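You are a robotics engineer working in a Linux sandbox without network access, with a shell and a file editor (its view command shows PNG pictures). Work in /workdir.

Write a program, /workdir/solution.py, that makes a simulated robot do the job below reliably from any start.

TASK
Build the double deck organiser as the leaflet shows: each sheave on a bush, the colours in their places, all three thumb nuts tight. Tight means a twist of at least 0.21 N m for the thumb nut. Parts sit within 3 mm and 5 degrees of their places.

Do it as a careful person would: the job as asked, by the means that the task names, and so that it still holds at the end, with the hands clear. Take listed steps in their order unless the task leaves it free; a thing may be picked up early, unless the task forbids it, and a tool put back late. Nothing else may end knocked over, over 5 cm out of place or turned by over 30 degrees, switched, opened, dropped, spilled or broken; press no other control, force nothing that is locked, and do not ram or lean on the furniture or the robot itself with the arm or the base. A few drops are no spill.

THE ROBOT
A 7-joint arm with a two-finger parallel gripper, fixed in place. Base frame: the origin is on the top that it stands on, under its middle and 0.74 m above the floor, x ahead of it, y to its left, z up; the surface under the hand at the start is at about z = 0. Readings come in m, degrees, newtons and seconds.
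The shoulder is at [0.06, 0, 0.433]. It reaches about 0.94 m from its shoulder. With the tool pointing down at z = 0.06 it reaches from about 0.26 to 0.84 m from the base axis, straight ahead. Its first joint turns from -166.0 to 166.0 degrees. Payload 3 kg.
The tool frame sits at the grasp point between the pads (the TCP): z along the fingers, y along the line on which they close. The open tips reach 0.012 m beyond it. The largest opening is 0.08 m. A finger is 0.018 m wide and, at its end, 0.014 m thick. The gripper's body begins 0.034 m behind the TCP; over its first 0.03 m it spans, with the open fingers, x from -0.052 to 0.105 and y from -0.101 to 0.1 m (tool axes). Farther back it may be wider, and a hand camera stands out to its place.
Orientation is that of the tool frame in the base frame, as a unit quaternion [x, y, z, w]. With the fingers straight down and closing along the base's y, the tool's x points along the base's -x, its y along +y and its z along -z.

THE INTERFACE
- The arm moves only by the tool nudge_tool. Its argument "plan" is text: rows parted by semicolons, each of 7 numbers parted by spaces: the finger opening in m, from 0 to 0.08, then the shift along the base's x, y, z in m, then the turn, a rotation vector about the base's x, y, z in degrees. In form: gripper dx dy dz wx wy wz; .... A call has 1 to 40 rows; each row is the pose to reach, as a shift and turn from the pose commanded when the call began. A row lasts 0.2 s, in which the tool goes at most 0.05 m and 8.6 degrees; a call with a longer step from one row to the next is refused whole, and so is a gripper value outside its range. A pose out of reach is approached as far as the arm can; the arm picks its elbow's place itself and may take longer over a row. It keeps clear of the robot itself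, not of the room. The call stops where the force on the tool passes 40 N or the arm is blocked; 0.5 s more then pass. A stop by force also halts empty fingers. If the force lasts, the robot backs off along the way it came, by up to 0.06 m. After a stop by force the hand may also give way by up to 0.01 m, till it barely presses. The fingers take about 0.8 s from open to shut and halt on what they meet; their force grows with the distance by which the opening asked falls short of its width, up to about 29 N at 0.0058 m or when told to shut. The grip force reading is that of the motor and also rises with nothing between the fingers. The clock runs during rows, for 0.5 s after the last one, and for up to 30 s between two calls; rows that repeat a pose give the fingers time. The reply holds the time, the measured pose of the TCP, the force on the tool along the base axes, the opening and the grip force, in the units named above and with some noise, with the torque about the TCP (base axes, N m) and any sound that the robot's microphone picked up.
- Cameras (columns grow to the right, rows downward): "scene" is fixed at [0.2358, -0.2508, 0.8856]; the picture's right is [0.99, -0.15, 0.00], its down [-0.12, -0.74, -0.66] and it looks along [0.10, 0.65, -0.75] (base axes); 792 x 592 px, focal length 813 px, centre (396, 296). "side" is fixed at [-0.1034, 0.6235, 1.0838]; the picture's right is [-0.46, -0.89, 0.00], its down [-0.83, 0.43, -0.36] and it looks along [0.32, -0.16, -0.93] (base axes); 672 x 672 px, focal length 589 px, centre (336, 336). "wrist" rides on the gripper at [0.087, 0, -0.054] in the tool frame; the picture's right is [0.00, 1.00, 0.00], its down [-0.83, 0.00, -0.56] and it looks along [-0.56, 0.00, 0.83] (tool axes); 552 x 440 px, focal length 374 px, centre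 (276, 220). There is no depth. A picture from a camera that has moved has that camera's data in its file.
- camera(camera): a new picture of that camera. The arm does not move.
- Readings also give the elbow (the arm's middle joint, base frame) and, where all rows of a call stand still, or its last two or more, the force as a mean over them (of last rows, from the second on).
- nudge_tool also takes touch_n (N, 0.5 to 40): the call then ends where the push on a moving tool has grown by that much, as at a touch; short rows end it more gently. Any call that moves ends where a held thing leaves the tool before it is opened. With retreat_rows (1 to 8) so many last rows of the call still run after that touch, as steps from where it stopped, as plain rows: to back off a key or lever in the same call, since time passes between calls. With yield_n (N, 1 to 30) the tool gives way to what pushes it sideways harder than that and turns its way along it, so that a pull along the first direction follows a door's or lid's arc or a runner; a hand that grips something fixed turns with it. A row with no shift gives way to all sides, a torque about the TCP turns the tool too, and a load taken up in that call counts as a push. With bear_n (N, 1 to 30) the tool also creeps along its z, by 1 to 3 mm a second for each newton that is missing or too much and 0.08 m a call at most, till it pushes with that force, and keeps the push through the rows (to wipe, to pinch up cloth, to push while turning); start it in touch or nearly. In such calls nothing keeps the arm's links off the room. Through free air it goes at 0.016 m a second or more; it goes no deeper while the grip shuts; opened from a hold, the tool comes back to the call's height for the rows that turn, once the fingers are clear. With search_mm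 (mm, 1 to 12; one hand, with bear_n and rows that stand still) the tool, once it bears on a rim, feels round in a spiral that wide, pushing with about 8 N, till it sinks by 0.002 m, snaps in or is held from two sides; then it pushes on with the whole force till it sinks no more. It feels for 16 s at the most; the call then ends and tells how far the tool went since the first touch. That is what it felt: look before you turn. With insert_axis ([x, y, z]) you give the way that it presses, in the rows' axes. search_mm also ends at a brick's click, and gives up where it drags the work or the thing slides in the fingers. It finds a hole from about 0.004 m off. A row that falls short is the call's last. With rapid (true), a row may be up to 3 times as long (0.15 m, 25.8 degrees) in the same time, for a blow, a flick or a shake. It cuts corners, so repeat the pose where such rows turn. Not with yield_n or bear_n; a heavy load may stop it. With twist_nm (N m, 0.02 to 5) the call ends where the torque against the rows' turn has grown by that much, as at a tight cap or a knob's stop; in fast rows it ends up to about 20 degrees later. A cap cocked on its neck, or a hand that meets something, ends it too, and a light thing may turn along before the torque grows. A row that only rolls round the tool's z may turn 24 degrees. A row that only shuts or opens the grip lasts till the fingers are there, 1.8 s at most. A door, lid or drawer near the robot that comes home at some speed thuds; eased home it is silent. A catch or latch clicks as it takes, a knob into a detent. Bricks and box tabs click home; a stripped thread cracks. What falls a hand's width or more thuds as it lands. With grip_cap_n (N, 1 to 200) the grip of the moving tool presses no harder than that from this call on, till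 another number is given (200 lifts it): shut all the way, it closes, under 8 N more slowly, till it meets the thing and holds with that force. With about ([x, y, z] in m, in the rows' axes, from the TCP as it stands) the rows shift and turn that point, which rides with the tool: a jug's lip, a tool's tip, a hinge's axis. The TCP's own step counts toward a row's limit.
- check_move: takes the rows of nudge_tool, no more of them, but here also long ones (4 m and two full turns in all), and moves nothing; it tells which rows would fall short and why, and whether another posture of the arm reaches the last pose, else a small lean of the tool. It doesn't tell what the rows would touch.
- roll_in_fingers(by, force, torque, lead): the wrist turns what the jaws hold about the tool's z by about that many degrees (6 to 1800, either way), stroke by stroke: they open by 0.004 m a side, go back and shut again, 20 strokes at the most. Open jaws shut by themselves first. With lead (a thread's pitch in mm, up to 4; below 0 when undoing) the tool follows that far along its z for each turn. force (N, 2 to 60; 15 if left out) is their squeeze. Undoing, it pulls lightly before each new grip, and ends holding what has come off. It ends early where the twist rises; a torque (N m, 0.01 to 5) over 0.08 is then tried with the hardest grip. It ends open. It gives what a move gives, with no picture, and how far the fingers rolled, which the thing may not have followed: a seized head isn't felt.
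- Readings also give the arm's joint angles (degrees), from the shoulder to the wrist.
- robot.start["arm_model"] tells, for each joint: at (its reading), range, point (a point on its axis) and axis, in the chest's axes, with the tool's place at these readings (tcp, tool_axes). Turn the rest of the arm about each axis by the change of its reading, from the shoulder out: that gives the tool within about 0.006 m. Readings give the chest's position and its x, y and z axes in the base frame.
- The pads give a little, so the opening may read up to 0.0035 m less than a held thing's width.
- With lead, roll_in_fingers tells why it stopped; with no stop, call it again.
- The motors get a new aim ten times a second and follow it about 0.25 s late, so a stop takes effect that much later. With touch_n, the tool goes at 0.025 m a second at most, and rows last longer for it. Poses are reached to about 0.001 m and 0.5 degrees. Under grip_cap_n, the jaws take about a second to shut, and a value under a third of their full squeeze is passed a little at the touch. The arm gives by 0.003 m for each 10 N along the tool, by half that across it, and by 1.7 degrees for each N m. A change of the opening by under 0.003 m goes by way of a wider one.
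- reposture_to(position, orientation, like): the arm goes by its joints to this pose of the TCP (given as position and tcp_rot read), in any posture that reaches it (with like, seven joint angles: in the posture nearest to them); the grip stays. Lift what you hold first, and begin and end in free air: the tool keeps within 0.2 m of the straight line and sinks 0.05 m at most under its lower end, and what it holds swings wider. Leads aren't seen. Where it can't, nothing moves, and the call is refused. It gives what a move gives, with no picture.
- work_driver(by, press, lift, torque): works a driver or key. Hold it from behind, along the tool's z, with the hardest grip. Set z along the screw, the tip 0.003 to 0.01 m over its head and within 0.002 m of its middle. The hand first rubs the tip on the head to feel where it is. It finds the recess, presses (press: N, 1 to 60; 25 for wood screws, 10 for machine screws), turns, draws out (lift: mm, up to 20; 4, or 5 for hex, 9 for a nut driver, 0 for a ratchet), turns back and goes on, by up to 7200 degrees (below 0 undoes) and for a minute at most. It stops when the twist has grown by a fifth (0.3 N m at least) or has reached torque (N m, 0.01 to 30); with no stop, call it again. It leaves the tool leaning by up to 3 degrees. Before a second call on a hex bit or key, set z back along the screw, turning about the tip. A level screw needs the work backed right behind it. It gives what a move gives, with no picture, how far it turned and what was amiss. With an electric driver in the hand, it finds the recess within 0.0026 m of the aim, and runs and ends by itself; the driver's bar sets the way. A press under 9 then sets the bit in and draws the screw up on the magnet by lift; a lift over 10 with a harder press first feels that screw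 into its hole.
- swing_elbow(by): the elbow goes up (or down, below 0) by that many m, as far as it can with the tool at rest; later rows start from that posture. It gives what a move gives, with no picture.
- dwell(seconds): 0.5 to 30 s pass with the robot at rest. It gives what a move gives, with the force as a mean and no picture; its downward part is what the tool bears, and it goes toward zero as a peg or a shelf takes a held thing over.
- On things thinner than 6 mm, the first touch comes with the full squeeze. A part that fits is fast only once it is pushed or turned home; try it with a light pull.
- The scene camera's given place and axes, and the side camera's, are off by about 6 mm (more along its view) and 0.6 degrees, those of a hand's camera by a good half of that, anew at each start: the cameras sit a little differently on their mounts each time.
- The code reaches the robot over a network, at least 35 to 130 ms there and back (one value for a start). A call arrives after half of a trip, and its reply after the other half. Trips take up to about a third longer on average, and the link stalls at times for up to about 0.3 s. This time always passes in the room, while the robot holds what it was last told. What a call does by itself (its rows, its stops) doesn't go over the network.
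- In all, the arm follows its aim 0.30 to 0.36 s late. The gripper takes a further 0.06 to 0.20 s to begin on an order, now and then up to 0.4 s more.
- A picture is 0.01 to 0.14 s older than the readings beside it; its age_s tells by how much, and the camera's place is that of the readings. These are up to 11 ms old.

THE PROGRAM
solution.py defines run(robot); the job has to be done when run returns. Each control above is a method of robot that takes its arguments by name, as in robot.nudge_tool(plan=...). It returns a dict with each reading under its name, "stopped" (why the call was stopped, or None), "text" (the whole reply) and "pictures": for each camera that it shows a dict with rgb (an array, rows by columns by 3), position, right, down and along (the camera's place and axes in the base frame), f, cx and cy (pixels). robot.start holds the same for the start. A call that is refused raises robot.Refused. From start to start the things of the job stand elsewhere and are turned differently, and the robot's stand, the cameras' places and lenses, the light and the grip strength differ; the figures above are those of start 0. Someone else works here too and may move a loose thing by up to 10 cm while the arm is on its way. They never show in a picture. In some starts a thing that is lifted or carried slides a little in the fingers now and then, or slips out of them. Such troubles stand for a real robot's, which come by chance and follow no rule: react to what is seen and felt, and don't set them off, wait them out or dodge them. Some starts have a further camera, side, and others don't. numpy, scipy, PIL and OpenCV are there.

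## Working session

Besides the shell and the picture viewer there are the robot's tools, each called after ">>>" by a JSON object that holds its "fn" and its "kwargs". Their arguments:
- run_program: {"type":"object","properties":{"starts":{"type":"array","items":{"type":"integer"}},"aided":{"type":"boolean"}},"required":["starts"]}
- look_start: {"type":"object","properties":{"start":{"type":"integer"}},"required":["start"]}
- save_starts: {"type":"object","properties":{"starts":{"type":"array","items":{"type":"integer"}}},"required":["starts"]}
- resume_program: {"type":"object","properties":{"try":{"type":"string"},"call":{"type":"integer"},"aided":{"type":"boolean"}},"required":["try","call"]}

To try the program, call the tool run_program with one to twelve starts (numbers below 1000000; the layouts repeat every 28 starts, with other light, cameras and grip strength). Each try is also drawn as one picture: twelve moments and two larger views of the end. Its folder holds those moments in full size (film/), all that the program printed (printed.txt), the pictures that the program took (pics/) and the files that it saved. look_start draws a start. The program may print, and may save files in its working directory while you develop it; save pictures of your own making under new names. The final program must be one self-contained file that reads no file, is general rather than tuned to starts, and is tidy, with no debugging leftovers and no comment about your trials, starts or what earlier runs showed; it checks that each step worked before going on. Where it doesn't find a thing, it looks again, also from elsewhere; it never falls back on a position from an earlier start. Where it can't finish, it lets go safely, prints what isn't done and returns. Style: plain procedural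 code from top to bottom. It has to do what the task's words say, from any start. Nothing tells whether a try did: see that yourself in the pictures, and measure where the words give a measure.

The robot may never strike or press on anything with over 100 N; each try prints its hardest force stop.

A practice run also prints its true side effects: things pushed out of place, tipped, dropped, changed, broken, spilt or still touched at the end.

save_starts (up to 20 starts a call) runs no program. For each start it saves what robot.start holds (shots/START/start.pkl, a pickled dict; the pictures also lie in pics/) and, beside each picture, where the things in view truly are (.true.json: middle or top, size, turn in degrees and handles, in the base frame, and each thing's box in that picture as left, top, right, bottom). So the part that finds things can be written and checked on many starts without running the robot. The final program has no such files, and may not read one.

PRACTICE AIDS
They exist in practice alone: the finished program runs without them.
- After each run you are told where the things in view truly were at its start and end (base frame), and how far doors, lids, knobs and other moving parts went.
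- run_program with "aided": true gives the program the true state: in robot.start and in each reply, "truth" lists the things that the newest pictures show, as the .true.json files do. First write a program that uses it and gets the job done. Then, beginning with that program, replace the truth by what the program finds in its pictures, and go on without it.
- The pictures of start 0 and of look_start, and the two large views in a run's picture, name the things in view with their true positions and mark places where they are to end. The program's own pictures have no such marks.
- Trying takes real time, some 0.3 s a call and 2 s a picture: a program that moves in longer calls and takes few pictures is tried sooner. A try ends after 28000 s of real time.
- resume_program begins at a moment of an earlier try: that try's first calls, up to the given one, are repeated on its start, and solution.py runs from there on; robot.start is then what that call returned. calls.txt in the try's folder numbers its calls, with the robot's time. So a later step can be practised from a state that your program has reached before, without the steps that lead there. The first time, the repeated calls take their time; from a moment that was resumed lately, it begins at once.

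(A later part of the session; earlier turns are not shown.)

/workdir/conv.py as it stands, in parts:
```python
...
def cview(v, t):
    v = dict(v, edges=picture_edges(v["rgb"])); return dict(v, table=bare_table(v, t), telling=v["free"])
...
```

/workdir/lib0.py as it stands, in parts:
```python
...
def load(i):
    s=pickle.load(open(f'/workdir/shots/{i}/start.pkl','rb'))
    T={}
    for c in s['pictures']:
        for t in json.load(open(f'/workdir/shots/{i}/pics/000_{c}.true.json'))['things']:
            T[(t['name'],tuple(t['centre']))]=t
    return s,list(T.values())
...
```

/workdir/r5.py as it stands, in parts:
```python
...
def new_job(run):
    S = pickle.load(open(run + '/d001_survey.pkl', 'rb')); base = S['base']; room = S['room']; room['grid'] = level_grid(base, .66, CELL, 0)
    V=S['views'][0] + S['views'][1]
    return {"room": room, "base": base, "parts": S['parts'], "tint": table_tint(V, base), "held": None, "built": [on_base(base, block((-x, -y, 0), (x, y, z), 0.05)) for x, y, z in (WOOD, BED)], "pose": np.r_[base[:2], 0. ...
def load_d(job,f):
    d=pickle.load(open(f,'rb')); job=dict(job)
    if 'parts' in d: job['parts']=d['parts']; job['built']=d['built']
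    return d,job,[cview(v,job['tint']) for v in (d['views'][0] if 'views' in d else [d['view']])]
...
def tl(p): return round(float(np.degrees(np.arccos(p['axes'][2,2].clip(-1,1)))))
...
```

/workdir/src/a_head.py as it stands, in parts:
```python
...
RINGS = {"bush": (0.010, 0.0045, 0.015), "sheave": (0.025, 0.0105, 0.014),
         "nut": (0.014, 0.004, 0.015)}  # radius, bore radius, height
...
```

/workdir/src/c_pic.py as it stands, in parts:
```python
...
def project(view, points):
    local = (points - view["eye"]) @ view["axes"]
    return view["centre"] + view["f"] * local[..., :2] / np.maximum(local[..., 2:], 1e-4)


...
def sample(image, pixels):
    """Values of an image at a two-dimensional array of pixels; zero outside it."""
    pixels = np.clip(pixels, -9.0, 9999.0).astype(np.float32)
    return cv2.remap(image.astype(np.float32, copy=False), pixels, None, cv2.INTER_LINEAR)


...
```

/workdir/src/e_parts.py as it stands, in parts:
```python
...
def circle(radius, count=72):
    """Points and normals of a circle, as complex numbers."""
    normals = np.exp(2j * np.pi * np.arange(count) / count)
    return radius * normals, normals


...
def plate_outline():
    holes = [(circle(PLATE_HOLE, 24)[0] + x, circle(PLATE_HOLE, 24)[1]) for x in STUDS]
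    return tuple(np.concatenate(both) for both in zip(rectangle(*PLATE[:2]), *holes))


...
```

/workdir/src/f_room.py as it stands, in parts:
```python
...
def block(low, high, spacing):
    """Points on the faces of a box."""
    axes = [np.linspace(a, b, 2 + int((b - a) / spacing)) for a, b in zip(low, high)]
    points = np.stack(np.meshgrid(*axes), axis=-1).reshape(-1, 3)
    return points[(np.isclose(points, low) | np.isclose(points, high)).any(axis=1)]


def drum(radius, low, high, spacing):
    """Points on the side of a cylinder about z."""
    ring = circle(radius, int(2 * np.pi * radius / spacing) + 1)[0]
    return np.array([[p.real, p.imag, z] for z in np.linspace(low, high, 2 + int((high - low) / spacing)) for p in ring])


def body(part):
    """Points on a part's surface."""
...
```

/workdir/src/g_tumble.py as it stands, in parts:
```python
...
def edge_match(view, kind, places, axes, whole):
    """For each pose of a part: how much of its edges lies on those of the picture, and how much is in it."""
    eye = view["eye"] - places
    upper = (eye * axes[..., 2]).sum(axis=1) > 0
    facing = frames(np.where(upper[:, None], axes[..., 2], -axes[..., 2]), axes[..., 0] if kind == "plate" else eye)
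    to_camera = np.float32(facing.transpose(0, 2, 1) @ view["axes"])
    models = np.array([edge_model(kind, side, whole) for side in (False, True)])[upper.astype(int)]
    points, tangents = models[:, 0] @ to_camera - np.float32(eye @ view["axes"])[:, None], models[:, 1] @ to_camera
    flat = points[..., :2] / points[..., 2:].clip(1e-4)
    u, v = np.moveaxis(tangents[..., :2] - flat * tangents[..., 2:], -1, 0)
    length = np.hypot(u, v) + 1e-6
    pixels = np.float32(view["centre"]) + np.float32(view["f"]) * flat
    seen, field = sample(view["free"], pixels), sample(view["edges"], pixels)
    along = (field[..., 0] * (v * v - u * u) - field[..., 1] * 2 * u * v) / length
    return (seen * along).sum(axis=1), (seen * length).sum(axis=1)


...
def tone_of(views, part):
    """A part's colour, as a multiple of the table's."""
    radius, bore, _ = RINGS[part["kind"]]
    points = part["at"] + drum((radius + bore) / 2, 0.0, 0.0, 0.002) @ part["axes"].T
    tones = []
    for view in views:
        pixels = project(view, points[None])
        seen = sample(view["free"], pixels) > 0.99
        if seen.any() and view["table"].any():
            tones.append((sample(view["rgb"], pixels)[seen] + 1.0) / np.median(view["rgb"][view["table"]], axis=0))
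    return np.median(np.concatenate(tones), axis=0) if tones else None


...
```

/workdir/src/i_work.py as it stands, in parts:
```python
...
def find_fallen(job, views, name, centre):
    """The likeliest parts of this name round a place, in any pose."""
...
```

```bash
cd /workdir; cat src/e_parts.py; ls runs/025_start0/ | grep "d05[0-5]"; awk '/^#49 /{f=1} f{print; n++} n>12{exit}' runs/025_start0/log.txt | cut -c1-200
```

```text
# ---------------------------------------------------------------- finding the parts

def new_part(name, at, axes, score):
    """A loose part. It is sure only while it is known to stand level and untouched."""
    return {"kind": name.split()[-1], "name": name, "at": at, "axes": axes, "score": float(score), "tries": 0, "sure": False}


def edge_field(views, grid):
    """Edges on a level grid, as doubled directions averaged over the views, and its colours."""
    cell = np.linalg.norm(grid[0, 1] - grid[0, 0])
    field, colour, count = np.zeros(grid.shape[:2], np.complex64), 0.0, 0.0
    for view in views:
        rgb, seen = from_above(view, grid)
        cells_per_pixel = (view["eye"][2] - grid[0, 0, 2]) / view["f"] / cell
        level = cv2.GaussianBlur(np.log(rgb + 25.0), (0, 0), 0.6 * max(cells_per_pixel, 1.0))
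        dx, dy = (cv2.Sobel(level, -1, n, 1 - n, scale=max(cells_per_pixel, 1.0) / 8) for n in (1, 0))
        xx, yy, xy = (np.einsum("ijk,ijk->ij", a, b) for a, b in ((dx, dx), (dy, dy), (dx, dy)))
        seen = cv2.erode(seen.astype(np.uint8), np.ones((5, 5)))
        field += seen * (xx - yy + 2j * xy) / (xx + yy + 0.004)
        colour, count = colour + rgb * seen[..., None], count + seen.astype(np.float32)
    count = np.maximum(count, 1.0)
    return field / count, colour / count[..., None]


def circle(radius, count=72):
    """Points and normals of a circle, as complex numbers."""
    normals = np.exp(2j * np.pi * np.arange(count) / count)
    return radius * normals, normals


def rectangle(half_length, half_width):
    along, across = np.linspace(-half_length, half_length, 48), np.linspace(-half_width, half_width, 24)
    points = np.r_[along + 1j * half_width, along - 1j * half_width, 1j * across + half_length, 1j * across - half_length]
    return points, np.r_[np.full(48, 1j), np.full(48, -1j), np.ones(24), -np.ones(24)]


def outline_score(field, cell, outline, yaw=0.0):
    """For each cell, how much of the outline, centred there, lies on edges that run its way."""
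    turn = np.exp(1j * np.radians(yaw))
    points, normals = outline[0] * turn / cell, outline[1] * turn
    reach = int(abs(points).max()) + 2
    kernel = np.zeros((2 * reach + 1,) * 2, np.complex64)
    for right, down in ((0, 0), (0, 1), (1, 0), (1, 1)):
        x, y = np.floor(points.real) + right, np.floor(points.imag) + down
        share = (1 - abs(points.real - x)) * (1 - abs(points.imag - y)) / len(points)
        np.add.at(kernel, (y.astype(int) + reach, x.astype(int) + reach), share * normals ** 2)
    return sum(cv2.filter2D(np.ascontiguousarray(part(field)), -1, np.ascontiguousarray(part(kernel)),
                            borderType=cv2.BORDER_CONSTANT) for part in (np.real, np.imag))


def peaks(score, spacing, least):
    """Rows and columns of the local maxima, best first."""
    rows, columns = np.nonzero((score == ndimage.maximum_filter(score, 2 * spacing + 1)) & (score > least))
    order = np.argsort(-score[rows, columns])
    return list(zip(rows[order], columns[order]))


def colour_at(colour, row, column, offsets):
    """Median colour at offsets, in cells, from a cell."""
    return np.median(sample(colour, np.dstack([column + offsets.real, row + offsets.imag]))[0], axis=0)


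def sheave_colour(tone):
    """The name of a colour, given as a multiple of the table's."""
    hue = cv2.cvtColor((tone / tone.max()).astype(np.float32)[None, None], cv2.COLOR_RGB2HSV)[0, 0, 0]
    name = min(HUES, key=lambda colour: abs(wrap(hue - HUES[colour])))
    if tone.max() > (1.15 if name == "green" else 1.5) * tone.min():
        return name
    return "white" if tone.mean() > 1.0 else "black"


def summit(score, grid, row, column):
    """Place of a peak, finer than the grid."""
    shift = np.zeros(2)
    if 0 < row < len(score) - 1 and 0 < column < len(score.T) - 1:
        lines = np.array([score[row, column - 1:column + 2], score[row - 1:row + 2, column]])
        shift = steepest(lines, np.arange(-1.0, 2.0))[0]
    return grid[row, column, :2] + shift * np.linalg.norm(grid[0, 1] - grid[0, 0])


def table_round(colour, row, column, offsets, reference):
    """The table's colour round a thing, and the share of its surroundings that is table."""
    ring = sample(colour, np.dstack([column + offsets.real, row + offsets.imag]))[0]
    alike = (np.linalg.norm(tint(ring) - reference, axis=1) < 0.16) & (ring.min(axis=1) > 15)
    return (np.percentile(ring[alike], 70, axis=0) if alike.any() else np.ones(3)), alike.mean()


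def find_rings(views, centre, half, cell, reference):
    """Bushes, sheaves and nuts that lie flat on the table."""
    grid = level_grid(centre, half, cell, 0.0138)
    field, colour = edge_field(views, grid)
    found = []
    for kind, (radius, bore, height) in RINGS.items():
        rim, hole = (outline_score(field, cell, circle(r)).clip(0) for r in (radius - 0.0004, bore + 0.0002))
        score = np.sqrt(rim * hole)
        for row, column in peaks(score, int(radius / cell), 0.45):
            table, share = table_round(colour, row, column, circle((radius + 0.014) / cell)[0], reference)
            tone = (colour_at(colour, row, column, circle((radius + bore) / 2 / cell)[0]) + 1.0) / table
            brass = tone[1] > 1.28 * tone[2]
            if share > 0.3 and (kind == "sheave" or brass == (kind == "bush")):
                found.append(new_part(sheave_colour(tone) + " sheave" if kind == "sheave" else kind,
                                      np.r_[summit(score, grid, row, column), height / 2], np.eye(3), score[row, column]))
    return found


def plate_outline():
    holes = [(circle(PLATE_HOLE, 24)[0] + x, circle(PLATE_HOLE, 24)[1]) for x in STUDS]
    return tuple(np.concatenate(both) for both in zip(rectangle(*PLATE[:2]), *holes))


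def find_plates(views, centre, half, cell, reference, yaws=range(0, 180, 2)):
    """Plates that lie level, on the rack or on the table."""
    found = []
    for rest in (RACK_TOP, 0.0):
        grid = level_grid(centre, half, cell, rest + PLATE[2] - 0.0003)
        field, colour = edge_field(views, grid)
        scores = np.array([outline_score(field, cell, plate_outline(), yaw) for yaw in yaws])
        for row, column in peaks(scores.max(axis=0), int(0.02 / cell), 0.45):
            best = scores[:, row, column].argmax()
            turn = np.exp(1j * np.radians(yaws[best])) / cell
            table, share = table_round(colour, row, column, rectangle(0.11, 0.04)[0] * turn, reference)
            tone = np.mean(colour_at(colour, row, column, rectangle(0.085, 0.012)[0] * turn) / table)
            if share > 0.15:
                found.append(new_part("middle plate" if tone > 0.85 else "cover plate",
                                      np.r_[summit(scores[best], grid, row, column), rest + PLATE[2] / 2],
                                      turn_z(yaws[best]), scores[best, row, column]))
    return found


def overlap(first, second):
    if first["kind"] == "plate":
        first, second = second, first
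    offset = first["at"] - second["at"]
    if second["kind"] == "plate":
        return (abs(offset @ second["axes"])[:2] < (PLATE[0], PLATE[1] + 0.004)).all()
    return np.hypot(*offset[:2]) < 0.4 * (WIDTH[first["kind"]] + WIDTH[second["kind"]])


def sift_finds(job, found):
    """Keep the finds that lie on the open table; where two overlap, the clearer one."""
    kept = []
    for part in sorted(found, key=lambda p: -p["score"] - (p["kind"] == "plate")):
        from_base = abs((part["at"] - on_base(job["base"], [0, 0, 0])) @ turn_z(job["base"][2]))[:2]
        if (job["room"]["open"][cells(job["room"], part["at"])] and (from_base > WOOD[:2]).any()
                and (from_base < WORK_AREA).all() and not any(overlap(part, other) for other in kept)):
            kept.append(part)
    return kept
d050_inhand.pkl
d052_search.pkl
d053_search.pkl
d054_inspect.pkl
#49 grip name=middle plate cost=2.0 width=0.04 opening=0.052 square=True pose=[ 0.1906  0.5008  0.0255 89.7    -0.      0.    ]
  290 nudge 5 {'touch_n': 6.0} t497/404 [0.1915, 0.5006, 0.0464] F[-0.5, 0.6, -1.2] o0.0517 j3 21 j7 21 el 0.60  
  291 nudge 7 {'touch_n': 4.0} t499/405 [0.1899, 0.5008, 0.0248] F[0.0, 0.5, 0.0] o0.0517 j3 20 j7 24 el 0.58  
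  292 nudge 1  t501/406 [0.19, 0.5007, 0.025] F[-0.2, 0.8, -0.3] o0.0402 j3 20 j7 24 el 0.58  
#50 inhand shift=[-0.41 -0.19  0.  ] score=0.8299999833106995
  294 nudge 7  t503/410 [0.1901, 0.4994, 0.1105] F[-0.9, -0.8, -0.7] o0.0402 j3 30 j7 17 el 0.64  
  296 nudge 11  t506/412 [0.3744, 0.4252, 0.1099] F[1.0, -0.1, 0.6] o0.0 j3 28 j7 -7 el 0.64 stopped in row 11: the held thing left the tool; the commanded pose is now the measured one 
#51 LOSS name=middle plate pose=[ 0.374  0.425  0.11  89.838  0.     0.   ]
  297 nudge 2  t508/413 [0.3743, 0.4261, 0.1194] F[-0.3, 0.7, 0.3] o0.0 j3 29 j7 -8 el 0.64  
  298 nudge 1  t510/413 [0.3744, 0.4261, 0.1194] F[0.1, 0.6, -0.4] o0.0798 j3 29 j7 -8 el 0.64  
  300 nudge 10  t513/415 [0.3737, 0.2936, 0.2659] F[0.0, 1.0, -0.9] o0.0798 j3 55 j7 -52 el 0.75  
  303 nudge 13  t516/417 [0.2604, 0.3595, 0.2677] F[-0.1, 1.0, 1.0] o0.0798 j3 71 j7 12 el 0.74  
  306 nudge 12  t520/420 [0.2609, 0.491, 0.2675] F[0.5, 0.1, 0.2] o0.0798 j3 110 j7 70 el 0.69  
```

```bash
cd /workdir; cat > r8.py <<'E'
from r5 import *
def draw_part(img,v,p,col):
    if p['kind']=='plate':
        pts=plate_outline()[0]; P=np.column_stack([pts.real,pts.imag,np.zeros(len(pts))])
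    else: P=body(dict(p,at=np.zeros(3),axes=np.eye(3)))
    for u in project(v,p['at']+P@p['axes'].T): cv2.circle(img,(int(u[0]),int(u[1])),1,col,-1)
if __name__=='__main__':
    job0=new_job('runs/025_start0'); rows=[]
    for f in ('d053_search','d054_inspect'):
        d,job,V=load_d(job0,f'runs/025_start0/{f}.pkl'); ims=[]
        for v in V:
            im=v['rgb'].copy()
            for p in (d.get('found') or [d['seen']])[:1]: draw_part(im,v,p,(255,0,0))
            ims.append(im)
        rows.append(np.hstack(ims))
    cv2.imwrite('v/a.png',np.vstack(rows)[...,::-1])
    print([ {k:v for k,v in t.items() if k in('name','centre','tilt','yaw','size')} for t in d['truth'] if 'plate' in t['name']])
E
python3 r8.py
```

```text
[{'name': 'middle plate', 'centre': [0.299, 0.443, 0.012], 'size': [0.19, 0.04, 0.006], 'yaw': -93.0, 'tilt': 154}, {'name': 'cover plate', 'centre': [0.26, 0.501, 0.017], 'size': [0.19, 0.04, 0.006], 'yaw': -94.0, 'tilt': 0}]
```

View /workdir/v/a.png

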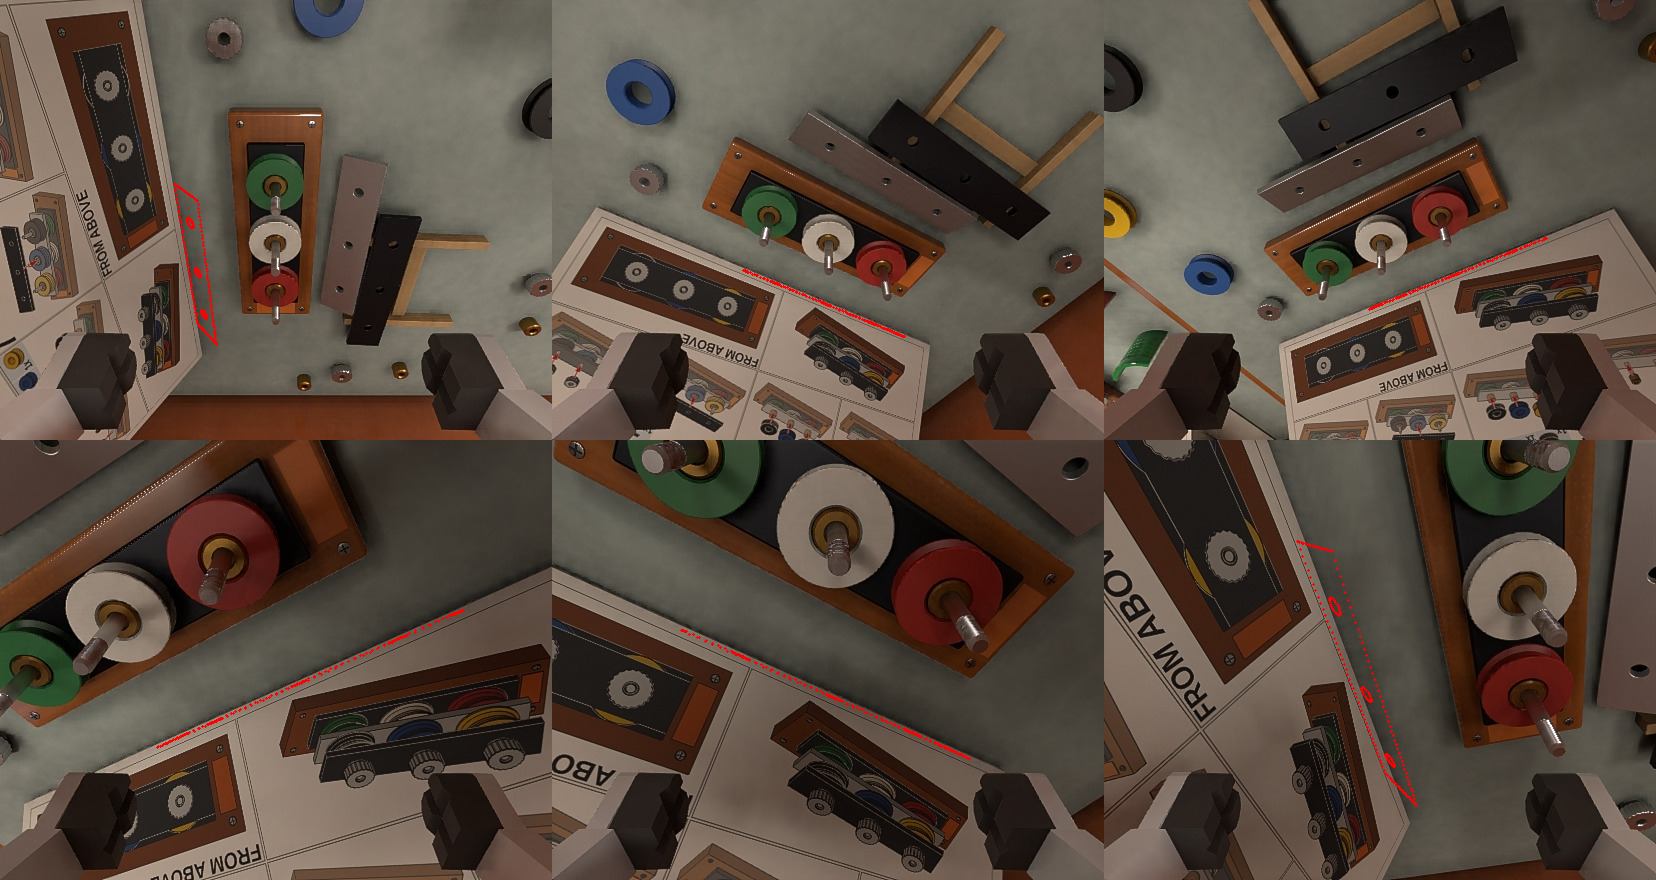

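```bash
cd /workdir; cat src/f_room.py; cat conv.py | head -30; grep -n "^def " src/c_pic.py src/g_survey.py
```

```text
# ---------------------------------------------------------------- what stands in the way

def tint(rgb):
    """Colour without brightness."""
    level = np.log(np.asarray(rgb, np.float32) + 8.0)
    return np.stack([level[..., 1] - level[..., 0], level[..., 1] - level[..., 2]], axis=-1)


def table_tint(views, base):
    """The tint of the table, taken from round the base."""
    grid = level_grid(base, (0.2, 0.08), 0.004, 0.0, base[2])
    beside = (abs((grid - on_base(base, [0, 0, 0])) @ turn_z(base[2])) > np.add(WOOD, 0.015)).any(axis=2)
    pictures = [from_above(view, grid) for view in views]
    return np.median(np.concatenate([tint(rgb[seen & beside]) for rgb, seen in pictures]), axis=0)


def long_patches(mask, pixels):
    _, patches, boxes, _ = cv2.connectedComponentsWithStats(mask)
    return mask * (np.hypot(boxes[:, cv2.CC_STAT_WIDTH], boxes[:, cv2.CC_STAT_HEIGHT]) > pixels)[patches]


def bare_table(view, reference):
    """Pixels that show bare table: smooth and of its tint, in light or shade."""
    rgb = cv2.GaussianBlur(view["rgb"].astype(np.float32), (0, 0), 1.2)
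    level = np.log(rgb + 25.0)
    rough = np.sqrt(sum((cv2.Sobel(level, -1, n, 1 - n, scale=1 / 8) ** 2).sum(axis=2) for n in (0, 1)))
    smooth = (rough < 0.035) & view["free"]
    off = tint(rgb) - reference
    alike = smooth & (np.linalg.norm(off, axis=2) < 0.08)
    if alike.mean() < 0.03:
        return alike
    off -= np.median(off[alike], axis=0)
    shade = np.log(rgb[..., 1] + 8.0) - np.log(np.median(rgb[..., 1][alike]) + 8.0)
    warm = 0.05 + 0.22 * (-shade).clip(0, 0.7)
    alike = smooth & (off[..., 0] > -warm) & (off[..., 0] < 0.08) & (abs(off[..., 1]) < 0.09) & (shade > -1.2)
    alike = cv2.morphologyEx((alike & (shade < 0.7)).astype(np.uint8), cv2.MORPH_OPEN, np.ones((5, 5)))
    return long_patches(alike, 70) > 0


def with_tape(view, table):
    """The bare table and the strips of tape on it."""
    rgb = cv2.GaussianBlur(view["rgb"].astype(np.float32), (0, 0), 1.2)
    hue = cv2.cvtColor(rgb / 255.0, cv2.COLOR_RGB2HSV)[..., 0]
    tape = long_patches(((redness(rgb) > 0.1) & (hue > 16) & (hue < 40)).astype(np.uint8), 100)
    gaps = cv2.morphologyEx(table.astype(np.uint8), cv2.MORPH_CLOSE, np.ones((21, 21)))
    return table | (cv2.dilate(tape, np.ones((11, 11))) & gaps > 0)


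def table_votes(views, points):
    """How many views see bare table through each point, and how many can tell at all."""
    table, seen = np.zeros((2, *points.shape[:2]), np.float32)
    for view in views:
        pixels = project(view, points)
        visible = sample(view["telling"], pixels) > 0.99
        table += visible * sample(view["table"], pixels)
        seen += visible
    return table, seen


def discount(views, points):
    """Pixels that show a known thing, the hull of these points, tell nothing of the table."""
    for view in views:
        ahead = points[(points - view["eye"]) @ view["axes"][:, 2] > 0.03]
        if len(ahead) > 2:
            hull = cv2.convexHull(project(view, ahead).round().astype(np.int32))
            cv2.fillConvexPoly(view["telling"], hull, 0)
            cv2.polylines(view["telling"], [hull], True, 0, 9)


def block(low, high, spacing):
    """Points on the faces of a box."""
    axes = [np.linspace(a, b, 2 + int((b - a) / spacing)) for a, b in zip(low, high)]
    points = np.stack(np.meshgrid(*axes), axis=-1).reshape(-1, 3)
    return points[(np.isclose(points, low) | np.isclose(points, high)).any(axis=1)]


def drum(radius, low, high, spacing):
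    """Points on the side of a cylinder about z."""
    ring = circle(radius, int(2 * np.pi * radius / spacing) + 1)[0]
    return np.array([[p.real, p.imag, z] for z in np.linspace(low, high, 2 + int((high - low) / spacing)) for p in ring])


def body(part):
    """Points on a part's surface."""
    top = HEIGHT[part["kind"]] / 2
    if part["kind"] == "plate":
        points = block((-PLATE[0], -PLATE[1], -top), (PLATE[0], PLATE[1], top), 0.007)
    elif part["kind"] == "nut":
        points = np.r_[drum(WIDTH["nut"] / 2, COLLAR[1] - top, top, 0.005), drum(COLLAR[0], -top, COLLAR[1] - top, 0.005)]
    else:
        points = drum(WIDTH[part["kind"]] / 2, -top, top, 0.005)
    return part["at"] + points @ part["axes"].T


def rack_under(plate):
    """Points round the stretch of the rack on which a plate lies."""
    return block((-0.072, -0.036, 0), (0.072, 0.036, RACK_TOP), 0.03) @ plate["axes"].T + plate["at"] * [1, 1, 0]


def find_boards(views, matches):
    """The leaning leaflets: printed planes, with axes along the foot, up the slope and off the face."""
    misses, points = cross_rays(matches)
    points = points[(abs(misses) < 0.7) & (points[:, 2] > 0.02)]
    chance = np.random.default_rng(0)
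    boards = []
    while len(points) > 25 and len(boards) < 3:
        trios = points[chance.integers(len(points), size=(3000, 3))]
        normals = np.cross(trios[:, 1] - trios[:, 0], trios[:, 2] - trios[:, 0])
        normals /= np.linalg.norm(normals, axis=1)[:, None] + 1e-12
        offsets = points[None] - trios[:, :1]
        on = (abs(np.einsum("ijk,ik->ij", offsets, normals)) < 0.003) & (np.linalg.norm(offsets, axis=2) < 0.25)
        on = on[(on.sum(axis=1) * (abs(abs(normals[:, 2]) - 0.5) < 0.25)).argmax()]
        if on.sum() < 25:
            break
        middle = np.median(points[on], axis=0)
        centroid = points[on].mean(axis=0)
        normal = np.linalg.svd(points[on] - centroid, full_matrices=False)[2][2]
        normal *= np.sign(normal[2])
        along = np.cross(UP, normal) / np.hypot(*normal[:2])
        slope = np.cross(normal, along)
        foot = centroid + along * ((middle - centroid) @ along) - slope * centroid[2] / slope[2]
        steps = np.arange(-0.6, 0.6001, 0.002)
        strip = foot + steps[:, None] * along + np.arange(0.02, 0.11, 0.005)[:, None, None] * slope
        table, seen = table_votes(views, strip)
        beside = steps[table.sum(axis=0) > 0.3 * seen.sum(axis=0) - 0.1]
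        ends = beside[beside < 0].max(initial=-0.6) + 0.003, beside[beside > 0].min(initial=0.6) - 0.003
        board = {"foot": foot, "axes": np.column_stack([along, slope, normal]), "ends": ends}
        if 0.25 < normal[2] < 0.75 and ends[1] - ends[0] > 0.1:
            boards.append(board)
        local = (points - foot) @ board["axes"]
        points = points[~on & ~((abs(local[:, 2]) < 0.03) & (local[:, 0] > ends[0]) & (local[:, 0] < ends[1]))]
    return boards


def find_walls(views, grid, bare):
    """Long straight edges of the table with wood beyond them, as (point, outward normal)."""
    wood = sum(seen * np.where(redness(rgb) > 0.15, 1.0, -1.0) for rgb, seen in (from_above(v, grid) for v in views)) > 0
    wide = cv2.morphologyEx(wood.astype(np.uint8), cv2.MORPH_OPEN, np.ones((25, 25)))
    rim = (wide > cv2.erode(wide, np.ones((3, 3)))) & (cv2.dilate(bare.astype(np.uint8), np.ones((9, 9))) > 0)
    points, table = grid[rim][:, :2], grid[bare][::20, :2]
    chance = np.random.default_rng(0)
    walls = []
    for _ in range(4):
        if len(points) < 80:
            break
        pairs = points[chance.integers(len(points), size=(300, 2))]
        pairs = pairs[np.linalg.norm(pairs[:, 0] - pairs[:, 1], axis=1) > 0.01]
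        normals = (pairs[:, 1] - pairs[:, 0])[:, ::-1] * [1, -1]
        normals /= np.linalg.norm(normals, axis=1)[:, None]
        on = abs(np.einsum("ijk,ik->ij", points[None] - pairs[:, :1], normals)) < 0.003
        on = on[on.sum(axis=1).argmax()]
        point = points[on].mean(axis=0)
        normal = np.linalg.svd(points[on] - point, full_matrices=False)[2][-1]
        normal *= np.sign(normal @ point)
        if on.sum() >= 80 and np.mean((table - point) @ normal > 0.01) < 0.01:
            walls.append((point, normal))
        points = points[~on]
    return walls


def board_heights(board, grid):
    """Height of a leaflet over each cell; -1 beside it."""
    offsets = grid - board["foot"]
    along, normal = offsets @ board["axes"][:, 0], board["axes"][:, 2]
    height = -(offsets @ normal) / normal[2]
    inside = (along > board["ends"][0]) & (along < board["ends"][1]) & (height > 0)
    return np.where(inside, np.minimum(height, BOARD_TOP), -1.0)


def map_room(views, matches, base, reference):
    """The table as a grid, with the leaflets, the robot's stand and the walls."""
    for view in views:
        view["table"], view["telling"] = with_tape(view, bare_table(view, reference)), view["free"].astype(np.uint8)
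    grid = level_grid(base, 0.66, CELL, 0.0)
    fixed = np.full(grid.shape[:2], -1.0, np.float32)
    for board in find_boards(views, matches):
        fixed = np.maximum(fixed, board_heights(board, grid), dtype=np.float32)
        face = block((board["ends"][0], 0, -0.001), (board["ends"][1], BOARD_TOP / board["axes"][2, 1], 0), 0.04)
        discount(views, face @ board["axes"].T + board["foot"])
    low, high = STAND
    fixed[((grid > low) & (grid < high))[..., :2].all(axis=2)] = high[2]
    fixed[np.linalg.norm((grid - SHOULDER)[..., :2], axis=2) < COLUMN] = SHOULDER[2]
    discount(views, block(np.subtract(low, (0.03, 0.03, 0.06)), np.add(high, (0.03, 0.03, 0.0)), 0.05))
    table, seen = table_votes(views, grid)
    beyond = np.full(fixed.shape, -1.0)
    for point, normal in find_walls(views, grid, table > 0.3 * seen):
        beyond = np.maximum(beyond, (grid[..., :2] - point) @ normal)
    return {"grid": grid, "fixed": fixed, "beyond": beyond, "open": (fixed < 0) & (beyond < 0),
            "bare": table > 0.3 * seen}


def map_other_things(room, views, base, parts):
    """Add whatever else stands on the table, as high as no view sees the table through it."""
    discount(views, on_base(base, block((-WOOD[0], -WOOD[1], 0), WOOD, 0.05)))
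    discount(views, on_base(base, block((STUDS[2], -0.004, 0), (STUDS[0], 0.004, STUD_TOP), 0.05)))
    for part in parts:
        discount(views, body(part))
        if part["kind"] == "plate":
            discount(views, rack_under(part))
    table, seen = table_votes(views, room["grid"])
    covered = (table <= 0.3 * seen) & (seen > 1) & (cv2.erode(room["open"].astype(np.uint8), np.ones((11, 11))) > 0)
    levels, tops = np.arange(0.004, 0.125, 0.004), []
    for feet in np.array_split(room["grid"][covered], 1 + np.count_nonzero(covered) // 20000):
        table, seen = table_votes(views, feet[:, None] + levels[:, None] * UP)
        tops.append(0.004 * np.cumprod((table <= 0.2 * seen) & (seen > 1), axis=1).sum(axis=1))
    things = np.full(covered.shape, -1.0, np.float32)
    things[covered] = np.concatenate(tops)
    things[long_patches((things > 0.032).astype(np.uint8), 22) == 0] = -1.0
    room["fixed"] = np.maximum(room["fixed"], cv2.dilate(things, disc(2)))
    room["fixed"][room["beyond"] > WALL_GAP] = 9.0
    room["rack"] = heights_of(room, [rack_under(part) for part in parts if part["at"][2] > RACK_TOP])


def disc(radius):
    return (np.hypot(*np.mgrid[-radius:radius + 1, -radius:radius + 1]) <= radius + 0.3).astype(np.uint8)


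def cells(room, points):
    """Rows and columns of the room's grid under these points."""
    index = np.rint((points[..., :2] - room["grid"][0, 0, :2]) / CELL).astype(np.int32).clip(0, len(room["grid"]) - 1)
    return index[..., 1], index[..., 0]


def heights_of(room, solids):
    """How high these solids, each the hull of its points, stand over each cell; -1 beside them."""
    heights = np.full(room["fixed"].shape, -1.0, np.float32)
    for points in sorted(solids, key=lambda p: p[:, 2].max()):
        cv2.fillConvexPoly(heights, cv2.convexHull(np.column_stack(cells(room, points)[::-1])), points[:, 2].max())
    return heights


def carve_rack(room, views, part):
    """The rack is a frame: leave out of it where the table shows and where a part reaches down."""
    rack = room["rack"] > 0
    if rack.any():
        table, _ = table_votes(views, room["grid"][rack][None] + np.array([0.003, 0.008])[:, None, None] * UP)
        rack[rack] = table.sum(axis=0) < 1.5
        low = body(part)[body(part)[:, 2] < RACK_TOP - 0.003]
        rack &= heights_of(room, [low] if len(low) else []) < 0
        room["rack"][cv2.morphologyEx(rack.astype(np.uint8), cv2.MORPH_OPEN, disc(2)) == 0] = -1.0
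from dev import *
np.set_printoptions(suppress=True, precision=3, linewidth=200)
def trace(*a, **k): pass
import dev; dev.trace = trace
KEY = {"bush": "axle bush", "nut": "thumb nut"}
def cpart(p):
    if "axes" in p: return p
    k = p["kind"]
    if p["lying"]: return dict(new_part(p["name"], p["at"] + WIDTH[k] / 2 * UP, frames(turn_z(p["yaw"])[:, 0], UP), p.get("score", 0)))
    return dict(new_part(p["name"], p["at"] + HEIGHT[k] / 2 * UP, turn_z(p["yaw"]), p.get("score", 0)), sure=True)
def cview(v, t):
    v = dict(v, edges=picture_edges(v["rgb"])); return dict(v, table=bare_table(v, t), telling=v["free"])
_J = {}
def old_job(run):
    if run not in _J:
        _J.clear()
        S = pickle.load(open(run + '/d001_survey.pkl', 'rb')); base = S['base']
        room = S['room']; room['grid'] = level_grid(base, .66, CELL, 0)
        parts = [cpart(p) for p in S.get('found', S.get('parts'))]
        room["fixed"][room["beyond"] > WALL_GAP] = 9.0
        room["rack"] = heights_of(room, [rack_under(p) for p in parts if p["at"][2] > RACK_TOP])
        room["studs"] = heights_of(room, [on_base(base, drum(0.004, 0.0, STUD_TOP, 0.004) + [s, 0, 0]) for s in STUDS])
        _J[run] = {"room": room, "base": base, "parts": parts, "tint": table_tint(S['views'][0] + S['views'][1], base), "held": None,
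                   "built": [on_base(base, block((-x, -y, 0), (x, y, z), 0.05)) for x, y, z in (WOOD, BED)],
                   "pose": np.r_[base[:2], 0.2, bearing(base), 0, 0], "reading": {"opening": 0.08}}
    j = dict(_J[run]); j["room"] = dict(j["room"], rack=j["room"]["rack"].copy()); return j
def true_of(truth, name, at):
    T = [t for t in truth if t["name"] == KEY.get(name, name)]
    return min(T, key=lambda t: np.linalg.norm(t["centre"] - at)) if T else None
src/c_pic.py:5:def picture_edges(rgb):
src/c_pic.py:13:def take_view(job):
src/c_pic.py:28:def place_camera(view, mount):
src/c_pic.py:35:def project(view, points):
src/c_pic.py:40:def rays(view, pixels):
src/c_pic.py:45:def sample(image, pixels):
src/c_pic.py:51:def level_grid(centre, half, cell, height, yaw=0.0):
src/c_pic.py:58:def from_above(view, grid):
src/c_pic.py:64:def redness(rgb):
src/c_pic.py:68:def box_mean(image, half, cell):
src/c_pic.py:73:def band_mean(image, inner, outer, cell):
src/c_pic.py:78:def spot_base(view, centre, half, yaws, cell):
src/g_survey.py:5:def viewpoint(target, height, yaw, tilt):
src/g_survey.py:14:def locate_base(job):
src/g_survey.py:39:def survey(job, base, looks):
```

```bash
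cd /workdir; python3 - <<'E'
def sub(p, old, new, n=1):
    s=open(p).read(); assert s.count(old)>=1, (p, old); open(p,'w').write(s.replace(old,new))
T='src/g_tumble.py'; H='src/h_plan.py'; W='src/i_work.py'
# plates seen edge-on tell nothing
sub(T,'''    seen, field = sample(view["free"], pixels), sample(view["edges"], pixels)
''','''    seen, field = sample(view["free"], pixels), sample(view["edges"], pixels)
    if kind == "plate":  # seen edge on, it would fit any straight line
        seen = seen * (3 * (facing[..., 2] * eye).sum(axis=1) / np.linalg.norm(eye, axis=1) - 0.6).clip(0, 1)[:, None]
''')
sub(T,'''    radius, bore, _ = RINGS[part["kind"]]
    points = part["at"] + drum((radius + bore) / 2, 0.0, 0.0, 0.002) @ part["axes"].T
''','''    if part["kind"] == "plate":
        points = block((-0.085, -0.011, 0.0), (0.085, 0.011, 0.0), 0.022)
    else:
        points = drum(np.mean(RINGS[part["kind"]][:2]), 0.0, 0.0, 0.002)
    points = part["at"] + points @ part["axes"].T
''')
E
cat > r9.py <<'E'
from r5 import *
import glob
res={'middle plate':[], 'cover plate':[]}
for run in sorted(glob.glob('runs/02[345]_start*')):
    job0=new_job(run)
    S=pickle.load(open(run+'/d001_survey.pkl','rb'))
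    V=[cview(v,job0['tint']) for v in S['views'][0][:8]]
    for p in job0['parts']:
        if p['kind']=='plate':
            t=[tone_of([v],p) for v in V]; t=[round(float(x.mean()),2) for x in t if x is not None]
            res[p['name']].append((min(t),round(float(tone_of(V,p).mean()),2),max(t)))
    for f in glob.glob(run+'/d*_close.pkl'):
        d=pickle.load(open(f,'rb'))
        if d['part']['kind']=='plate':
            t=tone_of([cview(d['views'][0][0],job0['tint'])],d['seen']); res[d['part']['name']].append(None if t is None else round(float(t.mean()),2))
for k in res: print(k,res[k])
job0=new_job('runs/025_start0'); d,job,V=load_d(job0,'runs/025_start0/d053_search.pkl')
import time; t=time.time()
F=find_fallen(job,V,'middle plate',d['place']); print(time.time()-t)
for p in F[:5]: print(p['at'],tl(p),round(p['score'],2),tone_of(V,p))
E
cat dev.py; python3 r9.py
```

```text
import glob,pickle,time,json,os
for f in sorted(glob.glob('/workdir/src/[a-y]_*.py')): exec(open(f).read())
from lib0 import load
from mont import mont
def datasets():
    D={}
    for f in sorted(glob.glob('/workdir/runs/*/views.pkl')):
        D[int(f.split('start')[1].split('/')[0])]=f
    return D
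middle plate [(0.97, 1.41, 1.75), 0.65, (1.42, 1.69, 2.26), 0.81, (1.08, 1.61, 2.39), 0.79, (1.33, 1.53, 2.05), 0.73, (1.21, 1.53, 2.3), 0.81, (1.24, 1.57, 2.57), 0.95, (1.33, 1.54, 2.04), 0.74, (1.07, 1.49, 2.19), 0.81, (1.04, 1.25, 1.98), 0.74, (1.38, 1.54, 2.94), 0.67, (1.3, 1.63, 2.74), 0.71, (1.05, 1.55, 1.99), (1.19, 1.45, 2.78), 0.89, (1.12, 1.55, 2.11), 0.72]
cover plate [(0.2, 0.31, 0.49), 0.11, (0.33, 0.49, 0.6), 0.12, (0.24, 0.39, 0.61), 0.13, (0.27, 0.47, 0.59), 0.14, (0.3, 0.42, 0.62), 0.12, (0.28, 0.43, 0.67), 0.13, (0.27, 0.47, 0.6), 0.14, (0.25, 0.39, 0.6), 0.16, (0.2, 0.29, 0.51), (0.3, 0.46, 0.69), 0.14, (0.27, 0.47, 0.61), 0.11, (0.24, 0.37, 0.51), (0.25, 0.39, 0.63), 0.16, (0.28, 0.42, 0.54), 0.15]
69.32805323600769
[0.299 0.443 0.011] 25 0.72 [0.731 0.585 0.557]
[0.34  0.448 0.023] 82 0.56 [0.851 0.476 0.242]
[0.338 0.432 0.028] 83 0.55 [0.844 0.498 0.269]
[0.33  0.401 0.038] 90 0.54 [0.811 0.542 0.335]
[0.336 0.417 0.033] 83 0.54 [0.836 0.557 0.291]
```

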